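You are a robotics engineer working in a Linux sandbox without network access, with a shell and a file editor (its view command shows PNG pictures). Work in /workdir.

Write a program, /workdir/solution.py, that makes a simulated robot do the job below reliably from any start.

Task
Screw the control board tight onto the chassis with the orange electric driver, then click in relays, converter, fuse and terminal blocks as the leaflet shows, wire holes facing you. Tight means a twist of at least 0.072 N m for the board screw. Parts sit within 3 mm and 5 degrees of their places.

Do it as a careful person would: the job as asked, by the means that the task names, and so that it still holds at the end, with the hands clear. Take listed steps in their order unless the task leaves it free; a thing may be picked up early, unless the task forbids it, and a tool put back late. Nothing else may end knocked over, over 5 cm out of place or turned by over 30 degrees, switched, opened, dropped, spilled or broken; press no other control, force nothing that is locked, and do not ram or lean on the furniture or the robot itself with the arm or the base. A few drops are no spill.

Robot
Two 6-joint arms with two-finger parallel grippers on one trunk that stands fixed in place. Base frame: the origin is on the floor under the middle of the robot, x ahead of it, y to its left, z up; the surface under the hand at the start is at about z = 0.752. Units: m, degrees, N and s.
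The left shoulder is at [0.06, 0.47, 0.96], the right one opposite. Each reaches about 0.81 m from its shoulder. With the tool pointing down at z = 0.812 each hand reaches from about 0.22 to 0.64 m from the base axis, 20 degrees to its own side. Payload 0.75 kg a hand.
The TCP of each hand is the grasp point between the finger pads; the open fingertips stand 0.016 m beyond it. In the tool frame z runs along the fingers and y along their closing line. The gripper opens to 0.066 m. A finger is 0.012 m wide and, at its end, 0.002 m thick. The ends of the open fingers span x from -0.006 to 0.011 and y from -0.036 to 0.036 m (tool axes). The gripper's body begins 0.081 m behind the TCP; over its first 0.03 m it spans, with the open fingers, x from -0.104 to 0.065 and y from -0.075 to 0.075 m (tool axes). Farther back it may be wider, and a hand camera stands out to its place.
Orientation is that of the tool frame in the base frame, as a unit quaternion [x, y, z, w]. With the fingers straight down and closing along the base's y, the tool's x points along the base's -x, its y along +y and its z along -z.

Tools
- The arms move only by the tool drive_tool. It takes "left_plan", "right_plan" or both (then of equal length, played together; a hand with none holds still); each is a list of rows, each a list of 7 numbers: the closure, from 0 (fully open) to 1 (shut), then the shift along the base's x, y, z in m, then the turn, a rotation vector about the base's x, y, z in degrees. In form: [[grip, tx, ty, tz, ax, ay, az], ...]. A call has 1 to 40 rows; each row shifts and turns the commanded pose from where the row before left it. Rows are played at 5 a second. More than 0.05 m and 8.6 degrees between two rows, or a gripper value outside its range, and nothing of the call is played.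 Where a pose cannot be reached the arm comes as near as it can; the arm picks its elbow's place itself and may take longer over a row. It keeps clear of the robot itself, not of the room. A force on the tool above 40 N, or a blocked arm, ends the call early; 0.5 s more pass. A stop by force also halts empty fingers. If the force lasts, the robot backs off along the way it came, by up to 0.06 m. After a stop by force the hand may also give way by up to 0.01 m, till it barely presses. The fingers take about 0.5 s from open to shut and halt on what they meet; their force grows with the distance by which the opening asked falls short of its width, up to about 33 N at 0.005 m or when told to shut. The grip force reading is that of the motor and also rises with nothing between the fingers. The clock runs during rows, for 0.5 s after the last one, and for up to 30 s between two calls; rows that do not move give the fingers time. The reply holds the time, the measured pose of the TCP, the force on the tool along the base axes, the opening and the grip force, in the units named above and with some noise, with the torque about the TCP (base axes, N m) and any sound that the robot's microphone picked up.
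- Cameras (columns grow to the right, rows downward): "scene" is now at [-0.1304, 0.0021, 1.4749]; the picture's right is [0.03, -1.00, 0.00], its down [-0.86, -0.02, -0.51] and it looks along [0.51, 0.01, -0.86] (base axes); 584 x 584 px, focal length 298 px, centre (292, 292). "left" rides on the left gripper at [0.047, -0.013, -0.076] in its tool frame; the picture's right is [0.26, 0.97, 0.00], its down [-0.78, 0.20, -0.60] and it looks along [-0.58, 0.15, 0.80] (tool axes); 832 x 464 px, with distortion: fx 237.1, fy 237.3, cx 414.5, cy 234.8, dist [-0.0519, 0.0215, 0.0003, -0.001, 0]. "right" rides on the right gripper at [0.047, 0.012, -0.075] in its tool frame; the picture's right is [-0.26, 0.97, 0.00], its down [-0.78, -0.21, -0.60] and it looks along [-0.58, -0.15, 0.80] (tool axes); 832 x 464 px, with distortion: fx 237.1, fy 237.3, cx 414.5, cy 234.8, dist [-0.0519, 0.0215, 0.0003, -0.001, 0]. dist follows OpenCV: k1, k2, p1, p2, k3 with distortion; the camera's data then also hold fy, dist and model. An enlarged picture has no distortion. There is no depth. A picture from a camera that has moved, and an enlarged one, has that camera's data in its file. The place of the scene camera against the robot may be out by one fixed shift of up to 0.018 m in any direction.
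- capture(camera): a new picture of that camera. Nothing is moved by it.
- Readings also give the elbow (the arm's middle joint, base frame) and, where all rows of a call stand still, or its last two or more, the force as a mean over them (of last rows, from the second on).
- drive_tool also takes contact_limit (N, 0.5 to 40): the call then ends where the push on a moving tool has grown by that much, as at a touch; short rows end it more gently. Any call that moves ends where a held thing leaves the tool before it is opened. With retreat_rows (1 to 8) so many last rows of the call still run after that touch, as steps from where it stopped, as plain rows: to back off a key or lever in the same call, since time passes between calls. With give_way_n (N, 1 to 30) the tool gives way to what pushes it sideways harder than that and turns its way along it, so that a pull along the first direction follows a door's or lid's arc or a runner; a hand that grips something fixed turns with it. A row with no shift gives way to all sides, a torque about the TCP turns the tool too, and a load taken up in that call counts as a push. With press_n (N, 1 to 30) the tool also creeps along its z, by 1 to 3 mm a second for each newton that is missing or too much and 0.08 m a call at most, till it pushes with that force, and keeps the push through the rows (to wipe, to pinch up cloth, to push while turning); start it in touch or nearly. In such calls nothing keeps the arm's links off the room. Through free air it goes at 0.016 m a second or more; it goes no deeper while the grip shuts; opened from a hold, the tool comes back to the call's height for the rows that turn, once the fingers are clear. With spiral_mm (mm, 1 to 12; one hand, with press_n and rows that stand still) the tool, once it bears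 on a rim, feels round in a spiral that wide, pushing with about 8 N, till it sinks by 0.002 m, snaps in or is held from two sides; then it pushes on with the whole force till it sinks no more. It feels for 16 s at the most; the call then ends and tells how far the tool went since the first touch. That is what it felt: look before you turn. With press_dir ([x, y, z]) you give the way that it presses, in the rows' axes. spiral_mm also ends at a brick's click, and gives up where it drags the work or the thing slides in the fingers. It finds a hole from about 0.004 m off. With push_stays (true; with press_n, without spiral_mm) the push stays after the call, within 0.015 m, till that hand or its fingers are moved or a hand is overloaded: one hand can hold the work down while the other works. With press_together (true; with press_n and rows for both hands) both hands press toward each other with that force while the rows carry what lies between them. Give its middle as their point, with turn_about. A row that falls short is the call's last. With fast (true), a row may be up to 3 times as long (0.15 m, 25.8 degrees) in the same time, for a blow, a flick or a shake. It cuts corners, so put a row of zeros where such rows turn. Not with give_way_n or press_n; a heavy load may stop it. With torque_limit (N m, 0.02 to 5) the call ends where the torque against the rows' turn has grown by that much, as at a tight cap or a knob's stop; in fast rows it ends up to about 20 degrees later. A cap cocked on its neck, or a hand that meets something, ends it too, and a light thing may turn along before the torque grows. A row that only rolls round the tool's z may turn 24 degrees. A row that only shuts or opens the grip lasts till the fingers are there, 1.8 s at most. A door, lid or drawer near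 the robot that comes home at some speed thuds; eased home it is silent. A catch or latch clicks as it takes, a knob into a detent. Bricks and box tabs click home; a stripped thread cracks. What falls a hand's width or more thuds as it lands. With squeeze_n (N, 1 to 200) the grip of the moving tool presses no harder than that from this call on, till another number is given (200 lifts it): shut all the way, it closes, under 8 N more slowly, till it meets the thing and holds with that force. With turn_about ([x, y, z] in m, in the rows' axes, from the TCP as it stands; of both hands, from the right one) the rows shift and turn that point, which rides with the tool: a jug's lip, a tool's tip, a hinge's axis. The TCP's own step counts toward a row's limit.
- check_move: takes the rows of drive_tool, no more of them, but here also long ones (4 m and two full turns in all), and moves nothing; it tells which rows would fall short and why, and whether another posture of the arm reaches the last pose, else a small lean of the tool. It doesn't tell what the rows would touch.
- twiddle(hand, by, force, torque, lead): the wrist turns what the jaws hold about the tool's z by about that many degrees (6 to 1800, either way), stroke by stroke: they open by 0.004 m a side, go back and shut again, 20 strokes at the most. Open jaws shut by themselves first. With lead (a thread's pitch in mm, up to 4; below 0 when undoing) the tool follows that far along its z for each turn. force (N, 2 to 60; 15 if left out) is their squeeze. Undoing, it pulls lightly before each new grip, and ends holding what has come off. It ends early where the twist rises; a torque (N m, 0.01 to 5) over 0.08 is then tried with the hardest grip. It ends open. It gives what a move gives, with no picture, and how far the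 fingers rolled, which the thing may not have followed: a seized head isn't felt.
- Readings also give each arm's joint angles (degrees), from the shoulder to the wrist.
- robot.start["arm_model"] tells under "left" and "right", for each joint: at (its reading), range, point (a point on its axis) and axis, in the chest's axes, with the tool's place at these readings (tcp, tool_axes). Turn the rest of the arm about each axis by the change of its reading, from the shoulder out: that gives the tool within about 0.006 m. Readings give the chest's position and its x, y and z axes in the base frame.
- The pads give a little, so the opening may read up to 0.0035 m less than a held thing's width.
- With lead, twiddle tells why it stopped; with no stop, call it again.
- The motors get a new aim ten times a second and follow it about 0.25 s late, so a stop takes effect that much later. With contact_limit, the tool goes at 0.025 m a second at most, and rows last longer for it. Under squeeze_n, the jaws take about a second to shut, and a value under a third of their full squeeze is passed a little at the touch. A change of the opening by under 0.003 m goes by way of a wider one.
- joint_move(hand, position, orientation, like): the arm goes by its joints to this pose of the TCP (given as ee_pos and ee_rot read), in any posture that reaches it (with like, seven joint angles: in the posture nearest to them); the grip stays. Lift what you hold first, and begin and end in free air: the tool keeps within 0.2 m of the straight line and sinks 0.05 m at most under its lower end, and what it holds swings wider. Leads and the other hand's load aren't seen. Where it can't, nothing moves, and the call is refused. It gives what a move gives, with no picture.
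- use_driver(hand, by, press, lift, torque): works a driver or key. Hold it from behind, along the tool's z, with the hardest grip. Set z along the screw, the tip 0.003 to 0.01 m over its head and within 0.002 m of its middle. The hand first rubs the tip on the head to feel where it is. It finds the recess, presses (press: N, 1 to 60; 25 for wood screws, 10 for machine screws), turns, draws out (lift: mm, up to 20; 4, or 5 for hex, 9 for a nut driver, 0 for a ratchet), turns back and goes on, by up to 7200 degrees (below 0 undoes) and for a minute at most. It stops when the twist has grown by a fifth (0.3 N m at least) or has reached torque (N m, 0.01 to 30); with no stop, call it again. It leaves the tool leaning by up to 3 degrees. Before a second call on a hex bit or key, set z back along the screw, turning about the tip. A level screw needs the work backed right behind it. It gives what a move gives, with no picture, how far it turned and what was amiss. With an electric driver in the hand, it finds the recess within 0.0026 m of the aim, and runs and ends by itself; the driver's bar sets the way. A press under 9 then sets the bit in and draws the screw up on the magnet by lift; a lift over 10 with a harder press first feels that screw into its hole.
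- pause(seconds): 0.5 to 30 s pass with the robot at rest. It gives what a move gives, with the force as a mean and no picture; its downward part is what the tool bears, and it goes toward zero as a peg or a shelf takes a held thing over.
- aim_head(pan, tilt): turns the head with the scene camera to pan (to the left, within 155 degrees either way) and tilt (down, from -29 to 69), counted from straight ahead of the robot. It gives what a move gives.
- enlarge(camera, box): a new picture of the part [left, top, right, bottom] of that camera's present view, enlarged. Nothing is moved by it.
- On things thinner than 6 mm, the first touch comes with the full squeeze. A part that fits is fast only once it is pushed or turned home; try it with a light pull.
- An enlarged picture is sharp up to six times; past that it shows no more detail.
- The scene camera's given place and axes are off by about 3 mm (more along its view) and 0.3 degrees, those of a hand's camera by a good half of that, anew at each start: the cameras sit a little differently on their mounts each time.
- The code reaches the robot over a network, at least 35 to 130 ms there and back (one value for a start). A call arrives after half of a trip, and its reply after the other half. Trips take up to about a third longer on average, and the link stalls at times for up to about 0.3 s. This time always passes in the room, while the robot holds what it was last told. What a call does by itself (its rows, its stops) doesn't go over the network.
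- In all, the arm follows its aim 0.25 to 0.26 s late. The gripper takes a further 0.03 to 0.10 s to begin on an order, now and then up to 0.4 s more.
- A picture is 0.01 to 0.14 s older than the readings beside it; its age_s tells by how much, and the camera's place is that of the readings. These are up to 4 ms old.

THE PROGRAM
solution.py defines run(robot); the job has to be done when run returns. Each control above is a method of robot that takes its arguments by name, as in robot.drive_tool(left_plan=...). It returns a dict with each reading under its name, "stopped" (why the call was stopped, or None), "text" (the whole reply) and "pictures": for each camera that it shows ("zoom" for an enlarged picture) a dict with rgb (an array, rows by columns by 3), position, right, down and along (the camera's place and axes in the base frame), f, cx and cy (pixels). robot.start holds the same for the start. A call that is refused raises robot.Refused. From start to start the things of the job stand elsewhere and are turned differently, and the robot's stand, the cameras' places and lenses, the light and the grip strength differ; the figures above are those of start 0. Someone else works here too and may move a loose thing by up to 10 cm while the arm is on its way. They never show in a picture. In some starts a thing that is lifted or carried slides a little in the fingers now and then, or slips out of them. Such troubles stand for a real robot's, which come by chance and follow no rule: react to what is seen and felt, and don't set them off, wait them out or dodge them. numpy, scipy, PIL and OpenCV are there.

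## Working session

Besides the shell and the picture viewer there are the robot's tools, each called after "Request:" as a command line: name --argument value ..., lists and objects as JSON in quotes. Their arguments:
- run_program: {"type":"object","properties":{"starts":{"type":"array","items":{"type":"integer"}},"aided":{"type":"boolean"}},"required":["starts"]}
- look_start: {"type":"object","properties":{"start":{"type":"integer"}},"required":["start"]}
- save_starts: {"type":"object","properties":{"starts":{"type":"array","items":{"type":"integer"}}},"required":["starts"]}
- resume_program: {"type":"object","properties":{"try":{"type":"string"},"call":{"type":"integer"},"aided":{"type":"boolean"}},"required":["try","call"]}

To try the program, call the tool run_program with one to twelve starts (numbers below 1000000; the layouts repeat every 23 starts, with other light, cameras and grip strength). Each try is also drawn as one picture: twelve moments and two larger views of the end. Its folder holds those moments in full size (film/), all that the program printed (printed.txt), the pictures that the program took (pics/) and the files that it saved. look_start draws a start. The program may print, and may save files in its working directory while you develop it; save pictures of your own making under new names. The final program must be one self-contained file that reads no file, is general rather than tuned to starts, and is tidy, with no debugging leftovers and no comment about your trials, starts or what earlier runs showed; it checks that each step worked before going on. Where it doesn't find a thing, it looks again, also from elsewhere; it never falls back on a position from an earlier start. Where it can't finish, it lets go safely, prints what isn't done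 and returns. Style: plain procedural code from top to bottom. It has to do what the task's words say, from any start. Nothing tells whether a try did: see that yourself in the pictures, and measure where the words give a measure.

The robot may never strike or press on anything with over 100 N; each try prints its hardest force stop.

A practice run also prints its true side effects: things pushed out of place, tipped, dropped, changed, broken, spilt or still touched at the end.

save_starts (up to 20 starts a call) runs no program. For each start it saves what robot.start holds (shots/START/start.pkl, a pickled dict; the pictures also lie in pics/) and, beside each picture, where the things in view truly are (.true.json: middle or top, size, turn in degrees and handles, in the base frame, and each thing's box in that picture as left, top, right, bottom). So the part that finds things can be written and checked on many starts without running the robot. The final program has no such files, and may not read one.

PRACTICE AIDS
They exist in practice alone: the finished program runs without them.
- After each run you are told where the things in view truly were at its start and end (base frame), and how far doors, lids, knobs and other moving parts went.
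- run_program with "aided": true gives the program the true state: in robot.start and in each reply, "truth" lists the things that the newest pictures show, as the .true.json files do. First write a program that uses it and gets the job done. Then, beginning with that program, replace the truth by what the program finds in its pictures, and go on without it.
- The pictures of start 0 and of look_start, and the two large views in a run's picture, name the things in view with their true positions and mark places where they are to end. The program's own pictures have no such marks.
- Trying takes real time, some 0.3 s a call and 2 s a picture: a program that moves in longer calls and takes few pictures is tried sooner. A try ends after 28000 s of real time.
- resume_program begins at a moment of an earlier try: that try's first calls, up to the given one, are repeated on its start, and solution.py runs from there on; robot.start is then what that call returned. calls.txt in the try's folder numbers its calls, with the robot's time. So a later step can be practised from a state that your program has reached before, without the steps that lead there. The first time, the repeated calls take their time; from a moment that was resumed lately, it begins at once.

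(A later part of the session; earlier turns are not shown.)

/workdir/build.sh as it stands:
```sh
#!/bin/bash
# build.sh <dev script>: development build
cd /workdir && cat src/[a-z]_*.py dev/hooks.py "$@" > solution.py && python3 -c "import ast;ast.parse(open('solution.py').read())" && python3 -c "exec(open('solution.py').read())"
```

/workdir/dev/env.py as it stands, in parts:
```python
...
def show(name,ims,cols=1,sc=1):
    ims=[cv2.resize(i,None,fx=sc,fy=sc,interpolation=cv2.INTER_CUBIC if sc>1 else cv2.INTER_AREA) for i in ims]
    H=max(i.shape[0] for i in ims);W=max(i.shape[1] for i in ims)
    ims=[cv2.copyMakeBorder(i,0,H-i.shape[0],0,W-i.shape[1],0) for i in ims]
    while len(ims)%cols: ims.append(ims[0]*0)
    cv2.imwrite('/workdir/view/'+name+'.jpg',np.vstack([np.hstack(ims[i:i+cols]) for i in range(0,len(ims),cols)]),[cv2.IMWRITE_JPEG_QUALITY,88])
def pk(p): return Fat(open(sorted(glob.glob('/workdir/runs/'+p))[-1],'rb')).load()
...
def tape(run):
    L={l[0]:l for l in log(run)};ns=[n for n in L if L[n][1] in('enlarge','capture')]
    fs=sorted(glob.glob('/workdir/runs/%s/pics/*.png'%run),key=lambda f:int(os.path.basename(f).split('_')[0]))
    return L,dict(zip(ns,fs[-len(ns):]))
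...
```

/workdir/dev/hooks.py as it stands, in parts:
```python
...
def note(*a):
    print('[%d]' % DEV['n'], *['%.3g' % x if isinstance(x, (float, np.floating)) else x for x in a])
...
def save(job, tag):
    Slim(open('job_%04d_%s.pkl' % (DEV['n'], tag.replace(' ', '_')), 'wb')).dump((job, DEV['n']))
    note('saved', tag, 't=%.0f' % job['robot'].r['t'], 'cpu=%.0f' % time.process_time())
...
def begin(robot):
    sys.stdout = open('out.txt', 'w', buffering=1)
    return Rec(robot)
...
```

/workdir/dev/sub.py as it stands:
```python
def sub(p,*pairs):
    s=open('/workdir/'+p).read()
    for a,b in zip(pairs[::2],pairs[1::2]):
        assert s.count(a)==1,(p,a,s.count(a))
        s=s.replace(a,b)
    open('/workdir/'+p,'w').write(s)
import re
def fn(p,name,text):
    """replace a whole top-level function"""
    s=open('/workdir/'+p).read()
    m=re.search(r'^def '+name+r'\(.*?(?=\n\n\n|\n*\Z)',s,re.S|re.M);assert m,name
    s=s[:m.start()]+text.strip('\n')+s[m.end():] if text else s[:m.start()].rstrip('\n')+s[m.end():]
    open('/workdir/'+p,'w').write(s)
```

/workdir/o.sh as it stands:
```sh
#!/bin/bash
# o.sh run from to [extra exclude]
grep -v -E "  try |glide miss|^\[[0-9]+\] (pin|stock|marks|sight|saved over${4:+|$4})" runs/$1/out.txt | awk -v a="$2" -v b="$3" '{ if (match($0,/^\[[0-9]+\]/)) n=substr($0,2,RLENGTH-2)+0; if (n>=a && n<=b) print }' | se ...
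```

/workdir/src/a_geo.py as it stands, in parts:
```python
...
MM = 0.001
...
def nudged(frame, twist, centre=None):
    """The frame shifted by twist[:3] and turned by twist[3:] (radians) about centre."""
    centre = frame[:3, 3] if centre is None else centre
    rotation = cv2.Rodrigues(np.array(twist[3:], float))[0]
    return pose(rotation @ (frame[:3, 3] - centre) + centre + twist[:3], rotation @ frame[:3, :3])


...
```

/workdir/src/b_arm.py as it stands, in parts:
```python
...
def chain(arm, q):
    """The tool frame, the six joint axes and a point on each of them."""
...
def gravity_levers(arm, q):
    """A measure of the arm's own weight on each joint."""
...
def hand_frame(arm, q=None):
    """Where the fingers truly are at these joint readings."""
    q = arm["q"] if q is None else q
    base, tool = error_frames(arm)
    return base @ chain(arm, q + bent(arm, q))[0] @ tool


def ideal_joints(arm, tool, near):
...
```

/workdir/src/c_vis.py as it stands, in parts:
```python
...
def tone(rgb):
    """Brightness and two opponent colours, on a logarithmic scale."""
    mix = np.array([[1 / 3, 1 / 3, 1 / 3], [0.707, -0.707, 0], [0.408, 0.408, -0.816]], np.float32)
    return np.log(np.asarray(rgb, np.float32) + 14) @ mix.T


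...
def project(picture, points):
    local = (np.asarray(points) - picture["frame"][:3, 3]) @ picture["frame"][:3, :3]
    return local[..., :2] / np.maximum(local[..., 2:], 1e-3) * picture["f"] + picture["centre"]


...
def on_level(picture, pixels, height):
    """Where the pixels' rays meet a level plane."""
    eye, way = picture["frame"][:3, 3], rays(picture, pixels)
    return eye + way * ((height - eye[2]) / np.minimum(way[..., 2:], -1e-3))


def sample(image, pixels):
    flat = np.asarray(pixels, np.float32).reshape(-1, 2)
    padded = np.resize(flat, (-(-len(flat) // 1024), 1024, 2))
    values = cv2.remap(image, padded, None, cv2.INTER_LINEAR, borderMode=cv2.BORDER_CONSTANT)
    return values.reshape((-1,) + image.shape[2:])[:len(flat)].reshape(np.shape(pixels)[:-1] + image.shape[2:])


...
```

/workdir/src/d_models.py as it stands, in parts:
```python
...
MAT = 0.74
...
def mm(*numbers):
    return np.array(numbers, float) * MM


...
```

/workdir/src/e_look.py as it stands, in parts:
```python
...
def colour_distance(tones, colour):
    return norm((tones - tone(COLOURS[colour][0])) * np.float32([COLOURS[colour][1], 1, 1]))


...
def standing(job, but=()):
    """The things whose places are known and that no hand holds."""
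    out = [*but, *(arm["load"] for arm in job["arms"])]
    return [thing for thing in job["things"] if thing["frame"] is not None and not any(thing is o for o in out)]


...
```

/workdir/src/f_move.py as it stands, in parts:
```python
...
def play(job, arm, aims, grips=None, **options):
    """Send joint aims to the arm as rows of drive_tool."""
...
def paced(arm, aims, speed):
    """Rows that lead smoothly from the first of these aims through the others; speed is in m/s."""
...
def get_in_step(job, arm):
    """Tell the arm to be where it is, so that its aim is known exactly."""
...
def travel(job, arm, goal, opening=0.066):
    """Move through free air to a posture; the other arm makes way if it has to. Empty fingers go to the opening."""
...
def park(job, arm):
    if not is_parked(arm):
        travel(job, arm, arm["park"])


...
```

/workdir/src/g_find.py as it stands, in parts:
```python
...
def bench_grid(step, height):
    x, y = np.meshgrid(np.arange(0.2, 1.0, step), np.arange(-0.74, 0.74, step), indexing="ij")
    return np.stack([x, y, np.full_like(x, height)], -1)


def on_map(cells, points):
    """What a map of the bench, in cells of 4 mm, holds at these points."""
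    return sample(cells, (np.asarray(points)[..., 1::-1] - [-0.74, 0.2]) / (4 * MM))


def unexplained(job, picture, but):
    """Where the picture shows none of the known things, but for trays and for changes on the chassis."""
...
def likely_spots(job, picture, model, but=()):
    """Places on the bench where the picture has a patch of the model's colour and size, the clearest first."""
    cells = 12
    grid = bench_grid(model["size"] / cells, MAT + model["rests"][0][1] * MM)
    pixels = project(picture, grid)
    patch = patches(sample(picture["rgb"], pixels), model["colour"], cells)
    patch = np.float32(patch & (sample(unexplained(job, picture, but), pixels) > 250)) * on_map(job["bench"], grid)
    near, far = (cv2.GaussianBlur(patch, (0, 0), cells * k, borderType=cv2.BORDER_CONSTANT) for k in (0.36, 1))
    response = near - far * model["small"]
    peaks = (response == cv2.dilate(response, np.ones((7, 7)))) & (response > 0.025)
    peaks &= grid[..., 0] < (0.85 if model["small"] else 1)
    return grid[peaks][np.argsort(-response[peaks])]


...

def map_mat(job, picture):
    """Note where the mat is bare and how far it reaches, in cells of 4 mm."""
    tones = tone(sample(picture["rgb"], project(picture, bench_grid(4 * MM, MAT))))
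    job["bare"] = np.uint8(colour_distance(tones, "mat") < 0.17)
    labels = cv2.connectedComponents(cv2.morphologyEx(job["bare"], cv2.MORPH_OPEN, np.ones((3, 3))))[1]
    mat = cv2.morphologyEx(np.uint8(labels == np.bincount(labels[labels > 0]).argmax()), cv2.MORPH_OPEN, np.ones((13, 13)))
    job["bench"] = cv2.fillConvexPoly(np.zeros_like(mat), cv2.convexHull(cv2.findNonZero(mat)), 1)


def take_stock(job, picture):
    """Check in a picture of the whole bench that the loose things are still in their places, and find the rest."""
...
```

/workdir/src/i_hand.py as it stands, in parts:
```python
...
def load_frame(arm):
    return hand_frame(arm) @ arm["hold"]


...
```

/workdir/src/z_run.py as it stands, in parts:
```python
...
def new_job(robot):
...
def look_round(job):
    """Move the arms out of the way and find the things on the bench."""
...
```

View /workdir/view/a.jpg

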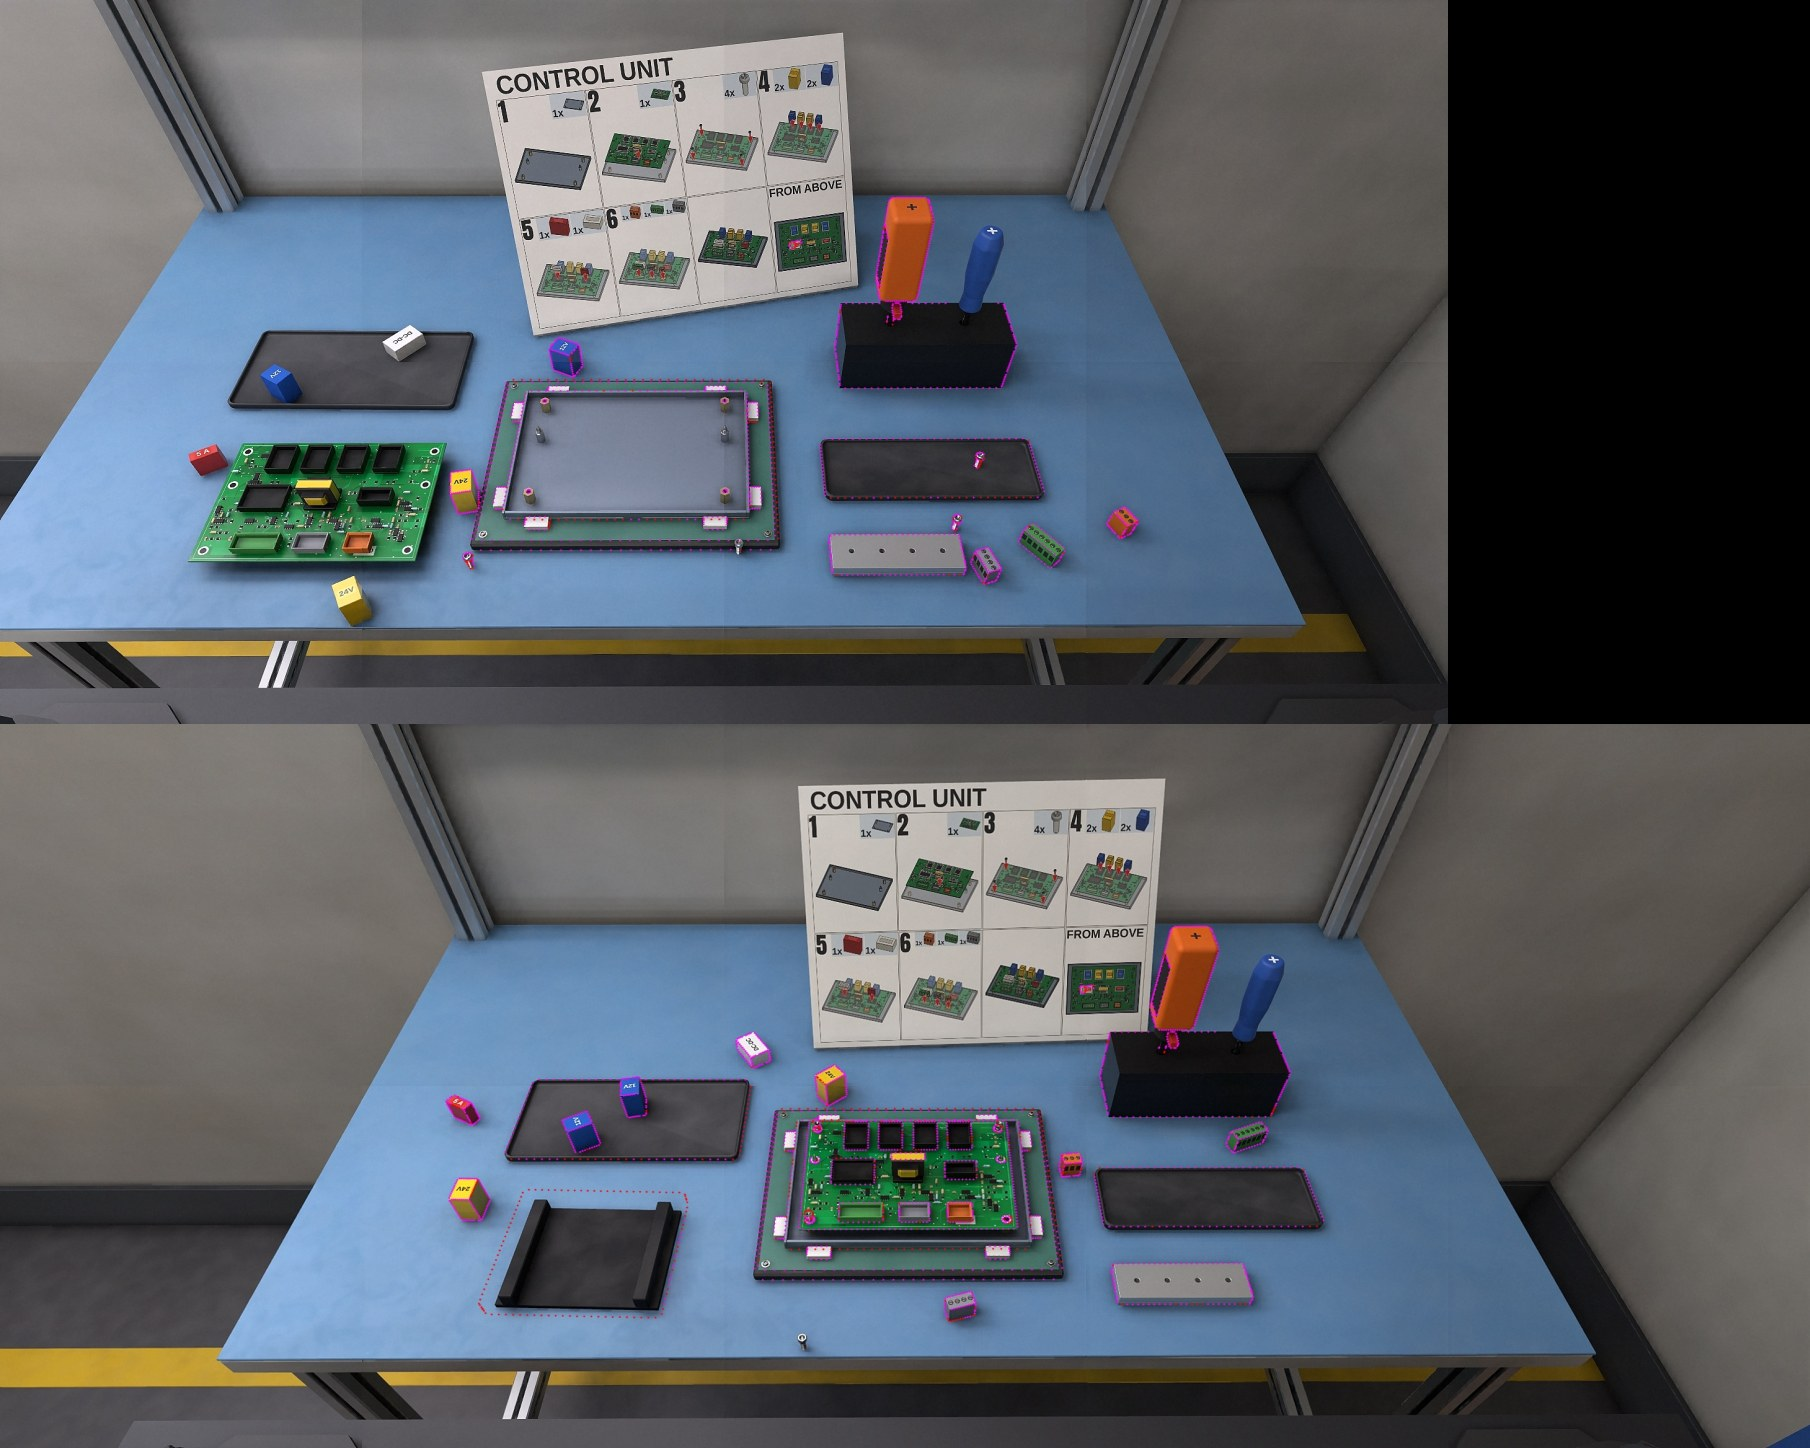

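```bash
cd /workdir && cat dev/tfind.py; ls runs | tr '\n' ' '; for s in 46 49 52 55; do grep -E "^\[1.\].*(leaflet|screw \[)" runs/025_start$s/out.txt | grep -E "leaflet|found" | sed -E 's/ +/ /g'; done; python3 - <<'E'
exec(open('/workdir/dev/env.py').read())
ims=[]
for s in (46,49,52,55):
    job,_=pk('025_start%d/job_*step01.pkl'%s)
    ims.append(cv2.merge([job['bare']*255,job['bench']*120,job['bench']*0])[::-1,::-1].copy());print(job['gains'])
show('a',ims,2,1.5)
E
```

```text
exec(open('/workdir/dev/env.py').read())
import io,contextlib
NAMES={'white converter':'converter','red fuse carrier':'fuse','board screw':'screw','control board':'board','control chassis':'chassis','electric cross screwdriver':'driver'}
def fresh(p):
    job={'arms':[],'misses':[],'scene':dict(p),'things':[new_thing('bench',np.eye(4),{'solids':[solid(0*Z,(3,3,MAT))]})]}
    job['things']+=[new_thing(k) for k in MODELS for _ in range(4 if k=='screw' else 2 if k.endswith(' relay') else 1)]
    return job
ims=[]
for f in sys.argv[1:]:
    d=pickle.load(open(f,'rb'));g=mat_gains(d['big']['rgb']);p=as_picture(d['big'],given_frame(d['big']),g)
    T=list({(t['name'],tuple(t['centre'])):t for t in d['truth']+d['truth0']}.values())
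    job=fresh(p);t0=time.time();o=io.StringIO()
    with contextlib.redirect_stdout(o): map_mat(job,p);find_missing(job,p)
    open('/tmp/find_%s.txt'%f.split('/')[-2],'w').write(o.getvalue())
    out=[];E=[]
    for t in job['things'][1:]:
        if t['frame'] is None: out.append('MISSING '+t['kind']);continue
        c=[x for x in T if NAMES.get(x['name'],x['name'])==t['kind']]
        if not c: continue
        m=middle_of(t) if t['kind']!='screw' else carry(t['frame'],mm(0,0,10));x=min(c,key=lambda x:norm(x['centre']-m));E.append(((m-x['centre'])*1000,t,x))
    off=np.median([e[0] for e in E],0)*[1,1,0]
    for e,t,x in E:
        e=e-off;dy=0 if t['kind']=='screw' else wrap(yaw_of(t['frame'])-x['yaw']-90,360 if 'block' in t['kind'] or t['kind']=='board' else 180)
        if t['model']['size']>.05: e[2]=0
        if norm(e)>4 or (abs(dy)>3 and not (abs(dy)>177 and t['marks'][0]<.5)) or abs(lean_of(t['frame'])-x['tilt'])>4 or (t['kind'] in PARTS and (t['marks'][1]<.5 )): out.append('%s %s yaw %.0f lean %.0f/%d %s'%(t['kind'],e.round(1),dy,lean_of(t['frame']),x['tilt'],t['marks']))
    B=bench_grid(.004,0)[job['bench']>0]
    print(f.split('/')[-2],B.min(0)[:2],B.max(0)[:2],'%.1fs'%(time.time()-t0),off.round(1),*out,sep=' | ')
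    im=None
    for t in job['things'][1:]:
        if t['frame'] is not None: im=draw(p,t['model'],t['frame'],im,1,blockers_for(job,[t]))
    cv2.imwrite('/workdir/view/find_%s.jpg'%f.split('/')[-2],im)
    for t in things_of(job,'screw'):
        if t['frame'] is not None:
            v=cut_out(p,around(middle_of(t),.008),500);ims.append(cv2.resize(draw(v,t['model'],t['frame'],None,4),(190,190)));cv2.putText(ims[-1],'%s %d'%(f.split('/')[-2][9:],lean_of(t['frame'])),(2,14),0,.5,(0,255,255))
show('screws_'+sys.argv[1].split('/')[-2],ims,8)
003_start0 004_start0 005_start0 005_start4 006_start0 006_start18 007_start0 007_start18 008_start0 009_start0 010_start1 010_start11 010_start12 010_start17 010_start2 010_start23 010_start44 010_start6 011_start0 011_start3 012_start0 013_start0 014_start0 015_start0 016_start0 017_start0 018_start0 019_start0 019_start17 019_start2 019_start4 020_start0 021_start0 022_start0 023_start0 024_start0 025_start46 025_start49 025_start52 025_start55 [17] try leaflet [0.77 0.05 0.88] 120 0.75 1.07
[17] found leaflet [749.36 -25.6 875.01] 8.89 0.359 120 0.75 1.07
[17] found screw [ 488.8 -316.93 752. ] -0.134 0.0107 23 0.92 1.46
[17] found screw [ 314.29 -173.79 752. ] -0.0886 0.0113 17 0.68 1.45
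[17] found screw [ 500.86 -438.41 752. ] -2.09 0.0158 18 0.72 1.29
[17] found screw [ 331.06 -241.36 752. ] -0.0603 0.0207 17 0.739 1.28
[17] found screw [ 389.57 -433.41 752. ] 0.43 0.0325 19 0.76 1.36
[17] found screw [ 301.54 -356.03 752. ] 0.45 0.0289 22 0.759 1.36
[17] found screw [ 823.62 -236.12 744. ] 120 82 15 0.6 1.3
[17] found screw [ 392.71 -484.34 752. ] 2.84 0.0173 21 0.724 1.28
[15] try leaflet [0.83 0.05 0.88] 120 0.75 1.07
[15] found leaflet [853.92 -22.52 875.01] 11.4 0.25 120 0.75 1.07
[15] found screw [ 408.33 -218.78 752. ] -0.367 0.0149 21 0.913 1.46
[15] found screw [ 396.87 -127.67 752. ] 0.136 0.0283 19 0.76 1.45
[15] found screw [ 366.27 -506.04 752. ] -3.11 0.0155 20 0.69 1.35
[15] found screw [ 362.22 -192.6 752. ] 1.52 0.0233 18 0.783 1.33
[15] try leaflet [0.64 0.15 0.88] 120 0.75 1.07
[15] found screw [ 391.75 -232.92 752. ] -0.289 0.00219 20 0.87 1.41
[15] found screw [ 470.95 -269.8 756. ] 0.0728 0.0186 13 0.565 1.39
[15] found screw [861.88 -91.29 744. ] 137 82 12 0.571 1.15
[15] found screw [343.35 254.33 752. ] -0.0946 0.0199 15 0.577 1.03
[0.98 0.98 0.98]
[1.01 1.08 1.12]
[1.09 1.1  1.12]
[0.91 0.9  0.92]
```

View /workdir/view/a.jpg

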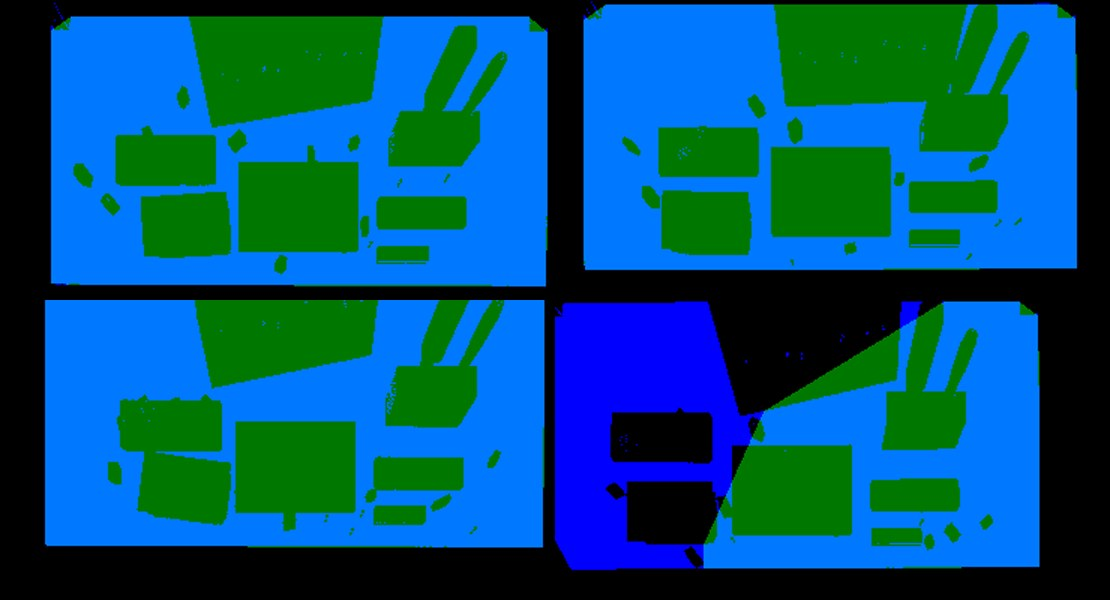

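```bash
cd /workdir && ./o.sh 025_start46 376 449 'push'; echo; grep -n -E "STEP 1[34]" runs/025_start52/out.txt; awk '/STEP 13/,/STEP 14/' runs/025_start52/out.txt | grep -v -E "  try|\] (pin|stock|marks|push|glide)" | sed -E 's/\[ +/[/g; s/ +/ /g' | cut -c1-260
```

```text
[376] saved step13 t=480 cpu=51
[376] STEP 13 put the driver back
[380] load 240 0.86 [0.52 0.56 -1.18 0.28 0.09 0.18] tip [0.72 0.41 -1.4 ]
[384] load 240 0.863 [0.09 0.1 -0.07 -0.01 0.04 -0.04] tip [0.17 0.01 -0.17]
[387] dab 0 [0. 0.] [3.51 -0.39 -3.5 ]
[388] deeper [2.81 0.05 -5.57]
While trying to put the driver back: the driver doesn't go down its holder
[389] saved trouble t=495 cpu=52
[394] load 236 0.864 [-0.08 0.02 0.07 -0.1 1.34 0.45] tip [2.81 1.38 -3.4 ]
[398] load 230 0.836 [0.11 -0.03 0.18 -0.07 0.02 0.03] tip [0.16 0.21 0.12]
[400] dab 0 [0. 0.] [0.95 1.2 -3.31]
[401] deeper [1.45 0.44 -5.87]
[407] seated driver 287 0.963 [-0.64 0.28 -0.47 -0.7 -0.91 -0.19]
[420] driver plan right 0.885 [0. 0. 0.17] 45 [np.float64(0.4)]
[424] close driver 128 134 1.19 [0.05 0.87 0.35 0.31 0.54 0.41]
[426] near 253 0.966 0.984 [-0.06 0.04 0.01 0.06 0.02 -0.04]
[430] opening 41.6 42 [2.18 -1.13 0.5 0.18 0.31 -0.36]
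[435] load 210 0.905 [0.03 -0.26 0.28 0.82 0.2 -0.46] tip [0.43 -2.88 -0.16]
[439] load 204 0.895 [0.13 -0.02 -0.05 0.02 -0.37 0.02] tip [-0.63 -0.01 0.72]
[442] dab 0 [0. 0.] [0.12 -0.81 -3.94]
[443] deeper [-0.77 -1.35 -5.8 ]
[449] seated driver 212 0.959 [-1.18 -0.01 0.13 -0.34 -0.11 -0.65]
[449] saved step14 t=554 cpu=56
[449] STEP 14 click in the blue relay at (48.3, 56.3)
[449] plan blue relay [0.28 -0.01 0.76] left cost 0.421 pitch 22.5 width 0.028 skew 0 stop None

504:[331] STEP 13 put the driver back
617:[412] STEP 14 click in the blue relay at (48.3, 56.3)
[331] STEP 13 put the driver back
 # 332 drive_tool {'stopped': 'stopped in row 5 (right hand): the arm was blocked; the commanded pose is now the measured one', 'stopped in row 5 (right hand)': 'the arm was blocked; the commanded pose is now the measured one'}
[332] out of step right [53.04 54.15 51.62 -77.4 30.84 83.83] [16.99 21.8 98.15 44.47 -20.81 -41.69]
While trying to put the driver back: the right arm was stopped on its way
[332] saved trouble t=441 cpu=46
 # 336 drive_tool {'stopped': 'stopped in row 6 (right hand): the arm was blocked; the commanded pose is now the measured one', 'stopped in row 6 (right hand)': 'the arm was blocked; the commanded pose is now the measured one'}
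[336] out of step right [51.89 53.05 49.06 -57.96 32.73 62.75] [16.99 21.8 98.15 44.47 -20.81 -41.69]
While trying to put the driver back: the right arm was stopped on its way
[336] saved trouble t=448 cpu=46
 # 341 drive_tool {'stopped': 'stopped in row 6 (right hand): the arm was blocked; the commanded pose is now the measured one', 'stopped in row 6 (right hand)': 'the arm was blocked; the commanded pose is now the measured one'}
[341] out of step right [48.53 51.19 48.54 -38.36 35.6 42.92] [16.99 21.8 98.15 44.47 -20.81 -41.69]
While trying to put the driver back: the right arm was stopped on its way
[341] saved trouble t=456 cpu=46
 # 345 drive_tool {'stopped': 'stopped in row 7 (right hand): the arm was blocked; the commanded pose is now the measured one', 'stopped in row 7 (right hand)': 'the arm was blocked; the commanded pose is now the measured one'}
[345] out of step right [36.06 45.79 65.27 -1.69 16.04 5.64] [16.81 19.96 98.61 44.84 -20.81 -41.82]
While trying to put the driver back: the right arm was stopped on its way
[345] saved trouble t=462 cpu=46
 # 350 drive_tool {'stopped': 'stopped in row 6 (right hand): the arm was blocked; the commanded pose is now the measured one', 'stopped in row 6 (right hand)': 'the arm was blocked; the commanded pose is now the measured one'}
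[350] out of step right [29.39 41.83 72.96 14.39 11.1 -11.6 ] [16.81 19.96 98.61 44.84 -20.81 -41.82]
While trying to put the driver back: the right arm was stopped on its way
[350] saved trouble t=470 cpu=47
[356] sight again 0 0
[356] sight right 0 0 False [0. 0. 0. 0. 0. 0.] [0. 0. 0.]
[358] load 84 0.433 [1.33 -0.67 5.32 0.28 21.54 -0.83] tip [8.84 -3.05 -54.26]
[360] sight again 0 0
[360] sight right 0 0 False [0. -0. 0. 0. 0. 0.] [0. -0. 0.]
[362] load 189 0.913 [-3.25 0.82 -5.57 0.21 8.88 0.9 ] tip [-5.85 3.41 -30.47]
[365] load 177 0.932 [-0.13 0.1 -0.34 -0.01 0.48 0.05] tip [-0.43 0.24 -1.65]
[368] dab 0 [0. 0.] [0.06 0.61 -2.89]
[369] deeper [-0.09 -1.05 -6.88]
[375] seated driver 248 0.98 [-1.52 -3.07 -0.11 0.79 -1.05 -1.23]
[386] driver plan right 1.72 [0. 0. 0.17] 45 [np.float64(0.3)]
[388] sight again 0 0
[388] sight right 0 0 False [0. -0. 0. 0. 0. 0.] [0. -0. 0.]
[390] close driver 110 114 1.22 [0.3 0.31 -0.01 0.45 0.61 0.29]
[392] near 214 0.955 0.945 [-0.15 -0.24 0.03 -0.02 -0.11 0.01]
[394] opening 41.6 42 [0.6 -0.02 -0.96 0.25 0. -0.41]
[397] sight again 0 0
[397] sight right 0 0 False [0. 0. 0. 0. 0. 0.] [0. 0. 0.]
[399] load 188 0.874 [-0.11 -0.17 0.49 0.52 0.12 -0.3 ] tip [0.13 -1.82 0.23]
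[401] sight again 0 0
[401] sight right 0 0 False [-0. 0. -0. 0. 0. 0.] [-0. 0. -0.]
[403] load 189 0.896 [-0.05 -0.04 0. 0.13 -0.01 0.14] tip [-0.06 -0.03 0.02]
[405] dab 0 [0. 0.] [-0.61 0.18 -4.04]
[406] deeper [-1.16 -0.13 -6.69]
[412] seated driver 184 0.968 [-1.92 0.09 0.15 0.12 -0.01 -0.77]
[412] saved step14 t=539 cpu=51
[412] STEP 14 click in the blue relay at (48.3, 56.3)
```

```bash
cd /workdir && cat > /tmp/p.py <<'E'
exec(open('/workdir/dev/env.py').read())
job,_=pk('025_start52/job_*step13.pkl');arm=job['arms'][1];L=tape('025_start52')[0]
print(arm['q'],arm['aim'],hand_frame(arm)[:3,3],load_frame(arm)[:3,3],job['arms'][0]['q'])
T=chain(arm,arm['aim'])[0];q=arm['aim']
for r in L[332][2]['right_plan']:
    T=nudged(T,np.r_[r[1:4],np.radians(r[4:])]);q=ideal_joints(arm,T,q);print(q.round(0),T[:3,3],(T@arm['hold'])[:3,3].round(3))
for n in range(330,352):
    r=L[n][3]
    if 'right_ee_pos' in r: print(n,L[n][1],len(L[n][2].get('right_plan',[])),r['t'],np.delete(r['right_joint angles'],2),r['right_contact_force'],r['right_ft_torque'])
print([(t['kind'],t['frame'][:3,3]) for t in standing(job) if t['kind'] in('leaflet','holder')])
E
python3 /tmp/p.py; ls runs/025_start52/film
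```

```text
[ 53.29  54.67  50.61 -78.88  31.04  84.99] [ 53.36  50.54  49.89 -80.84  31.34  86.66] [0.59 0.05 0.94] [0.59 0.05 0.78] [-27.22  27.71  94.93 -38.86  31.17  65.12]
[ 53.  50.  50. -80.  32.  86.] [0.58 0.05 1.02] [0.6  0.06 0.85]
[ 53.  47.  50. -80.  32.  86.] [0.58 0.05 1.04] [0.6  0.06 0.88]
[ 52.  46.  51. -77.  31.  82.] [0.58 0.04 1.05] [0.6  0.05 0.89]
[ 50.  44.  54. -69.  28.  74.] [0.59 0.03 1.04] [0.6  0.03 0.87]
[ 47.  42.  58. -59.  24.  65.] [0.59 0.01 1.02] [0.6  0.01 0.86]
[ 45.  40.  61. -50.  20.  55.] [ 0.6  -0.01  1.01] [ 0.59 -0.01  0.85]
[ 42.  38.  65. -40.  16.  45.] [ 0.61 -0.03  1.01] [ 0.6  -0.03  0.84]
[ 39.  36.  69. -31.  12.  35.] [ 0.61 -0.05  1.01] [ 0.6  -0.05  0.84]
[ 36.  34.  73. -21.   8.  26.] [ 0.62 -0.07  1.01] [ 0.61 -0.07  0.85]
[ 34.  32.  76. -12.   4.  17.] [ 0.63 -0.1   1.02] [ 0.62 -0.09  0.85]
[31. 30. 79. -5.  1.  9.] [ 0.64 -0.12  1.02] [ 0.63 -0.11  0.86]
[29. 29. 82.  2. -2.  1.] [ 0.64 -0.14  1.03] [ 0.65 -0.13  0.86]
[27. 27. 84.  9. -5. -5.] [ 0.65 -0.17  1.03] [ 0.66 -0.15  0.86]
[ 26.  26.  87.  15.  -7. -11.] [ 0.65 -0.19  1.04] [ 0.67 -0.18  0.87]
[ 24.  25.  89.  21. -10. -17.] [ 0.66 -0.22  1.04] [ 0.67 -0.21  0.87]
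[ 22.  23.  91.  26. -12. -23.] [ 0.66 -0.24  1.04] [ 0.68 -0.23  0.87]
[ 21.  22.  93.  31. -14. -28.] [ 0.66 -0.27  1.04] [ 0.68 -0.26  0.88]
[ 19.  21.  95.  36. -16. -33.] [ 0.66 -0.29  1.04] [ 0.69 -0.29  0.88]
[ 18.  20.  97.  41. -18. -38.] [ 0.66 -0.32  1.04] [ 0.69 -0.32  0.87]
[ 17.  20.  98.  44. -20. -42.] [ 0.66 -0.34  1.03] [ 0.68 -0.34  0.86]
[ 17.  22.  98.  44. -21. -42.] [ 0.66 -0.34  1.02] [ 0.68 -0.35  0.85]
[ 17.  22.  98.  44. -21. -42.] [ 0.66 -0.34  1.02] [ 0.68 -0.35  0.85]
330 drive_tool 6 438.0 [ 53.4  54.8  51.9 -84.   30.7  90.3] [-1.5, -2.4, 9.2] [-0.17, 0.15, -0.01]
331 drive_tool 6 439.8 [ 53.3  54.8  50.6 -78.9  31.   85. ] [2.2, 3.0, -6.3] [0.01, 0.01, 0.06]
332 drive_tool 22 441.4 [ 53.   54.2  51.6 -77.4  30.8  83.8] [-3.9, -4.0, -2.1] [0.05, 0.03, 0.08]
333 drive_tool 6 443.2 [ 53.4  54.2  49.3 -71.5  32.5  77.1] [1.5, 2.4, -6.9] [0.01, -0.02, 0.08]
334 drive_tool 7 445.2 [ 53.4  54.1  47.  -66.5  33.9  71.2] [1.7, 2.7, -5.7] [0.01, -0.01, 0.06]
335 joint_move 0 446.0 [ 53.4  54.1  46.8 -65.9  34.1  70.7] [-2.9, -3.5, -3.5] [0.02, -0.02, 0.08]
336 drive_tool 22 447.8 [ 51.9  53.1  49.  -58.   32.7  62.7] [-4.9, -4.9, -1.2] [-0.04, 0.09, 0.02]
337 drive_tool 6 449.6 [ 51.9  53.1  47.6 -54.3  34.4  59.4] [2.4, 4.9, -6.1] [0.22, 0.02, 0.04]
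338 drive_tool 7 451.6 [ 52.   52.9  45.3 -51.   37.1  55.3] [2.2, 1.2, -4.4] [0.02, -0.07, 0.09]
339 drive_tool 6 453.4 [ 52.1  52.7  42.8 -48.2  39.6  51.7] [1.3, 1.1, -5.2] [0.06, -0.01, 0.05]
340 joint_move 0 454.3 [ 52.   52.7  42.8 -48.1  39.6  51.9] [-1.8, -3.3, -4.3] [0.06, -0.04, 0.08]
341 drive_tool 21 456.0 [ 48.5  51.2  48.5 -38.4  35.6  42.9] [-2.7, -4.1, -2.2] [-0.11, 0.02, 0.03]
342 drive_tool 6 457.8 [ 49.2  51.4  44.8 -36.3  39.6  39.7] [0.3, 0.8, -5.2] [0.04, -0.03, 0.05]
343 drive_tool 6 459.6 [ 49.8  51.4  39.8 -33.6  44.   35.8] [-1.4, -1.8, -4.9] [0.03, -0.06, 0.04]
344 joint_move 0 460.4 [ 49.8  51.4  39.5 -33.4  44.4  35.5] [-2.8, -2.9, -3.8] [0.04, -0.02, 0.07]
345 drive_tool 18 462.3 [36.1 45.9 65.2 -1.7 16.   5.6] [-3.6, -1.7, -2.3] [-0.04, -0.03, -0.03]
346 drive_tool 6 464.1 [36.5 44.8 62.3 -1.7 21.2  5.4] [2.0, 0.2, -5.0] [0.01, -0.05, 0.0]
347 drive_tool 6 465.9 [36.8 44.  59.5 -1.4 25.8  4.8] [-0.3, 0.6, -5.5] [0.07, -0.09, -0.03]
348 drive_tool 6 467.7 [37.2 43.7 55.6 -1.7 30.9  4.8] [3.4, 2.1, -4.1] [0.04, -0.05, 0.01]
349 joint_move 0 468.5 [37.2 43.5 55.7 -1.6 30.5  4.7] [2.7, 3.3, -2.6] [-0.07, 0.03, -0.02]
350 drive_tool 14 470.3 [ 29.4  41.9  72.9  14.4  11.1 -11.6] [-4.1, -1.1, -1.8] [-0.02, -0.07, -0.05]
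351 drive_tool 6 472.1 [29.5 40.5 71.1 11.2 14.9 -8.6] [0.8, 0.2, -5.5] [0.08, -0.04, -0.06]
[('holder', array([ 0.68, -0.38,  0.74])), ('leaflet', array([ 0.78, -0.04,  0.74]))]
00_0s.png
01_30s.png
02_72s.png
03_133s.png
04_192s.png
05_267s.png
06_370s.png
07_510s.png
08_624s.png
09_774s.png
10_906s.png
11_1012s.png
```

```bash
cd /workdir && cat > /tmp/ed.py <<'E'
import sys; sys.path.insert(0,'/workdir/dev')
from sub import *
fn('src/g_find.py','map_mat','''
def map_mat(job, picture):
    """Note where the mat is bare and how far it reaches, in cells of 4 mm."""
    tones = tone(sample(picture["rgb"], project(picture, bench_grid(4 * MM, MAT))))
    job["bare"] = np.uint8(colour_distance(tones, "mat") < 0.17)
    labels = cv2.connectedComponents(cv2.morphologyEx(job["bare"], cv2.MORPH_OPEN, np.ones((11, 11))))[1]
    areas = np.bincount(labels[labels > 0], minlength=1)
    mat = np.uint8(areas[labels] >= 0.15 * areas.max())
    job["bench"] = cv2.fillConvexPoly(np.zeros_like(mat), cv2.convexHull(cv2.findNonZero(mat)), 1)
''')
sub('src/g_find.py','''    patch = np.float32(patch & (sample(unexplained(job, picture, but), pixels) > 250)) * on_map(job["bench"], grid)
''','''    patch = np.float32(patch & (sample(unexplained(job, picture, but), pixels) > 250))
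    patch *= on_map(job["bench"], on_level(picture, pixels, MAT))
''')
E
python3 /tmp/ed.py; cat > dev/e17.py <<'E'

def run(robot):
    real = sys.stdout
    robot = begin(robot); job = new_job(robot)
    look_round(job); save(job, 'step01')
    for arm in job['arms']:
        res = []
        for q1, q2, q4 in ((25, 95, 20), (40, 70, 20), (50, 52, 20), (58, 35, 16), (66, 24, 14)):
            q = np.array([-45 * arm['side'], q1, q2, 0, q4, 0.])
            if not arm['in step']: get_in_step(job, arm)
            if q1 == 25: travel(job, arm, q)
            else: play(job, arm, paced(arm, [arm['aim'], q - [0, 3, 0, 0, 0, 0]], .15))
            a, b = arm['q'][1], arm['aim'][1]
            r = play(job, arm, [arm['aim'] - [0, 2.5 * k, 0, 0, 0, 0] for k in (1, 2)])
            res.append((gravity_levers(arm, q)[1], a - b, a - arm['q'][1], arm['force'][2], bool(r['stopped'])))
        note('RES', arm['name'], np.array(res).T.round(2).tolist())
        if not arm['in step']: get_in_step(job, arm)
        play(job, arm, paced(arm, [arm['aim'], arm['aim'] + [0, 0, 30, 0, 30, 0], arm['aim'] + [0, -35, 50, 0, 30, 0]], .08))
        park(job, arm)
    sys.stdout = real
E
./build.sh dev/e17.py
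```

```text
(no output)
```

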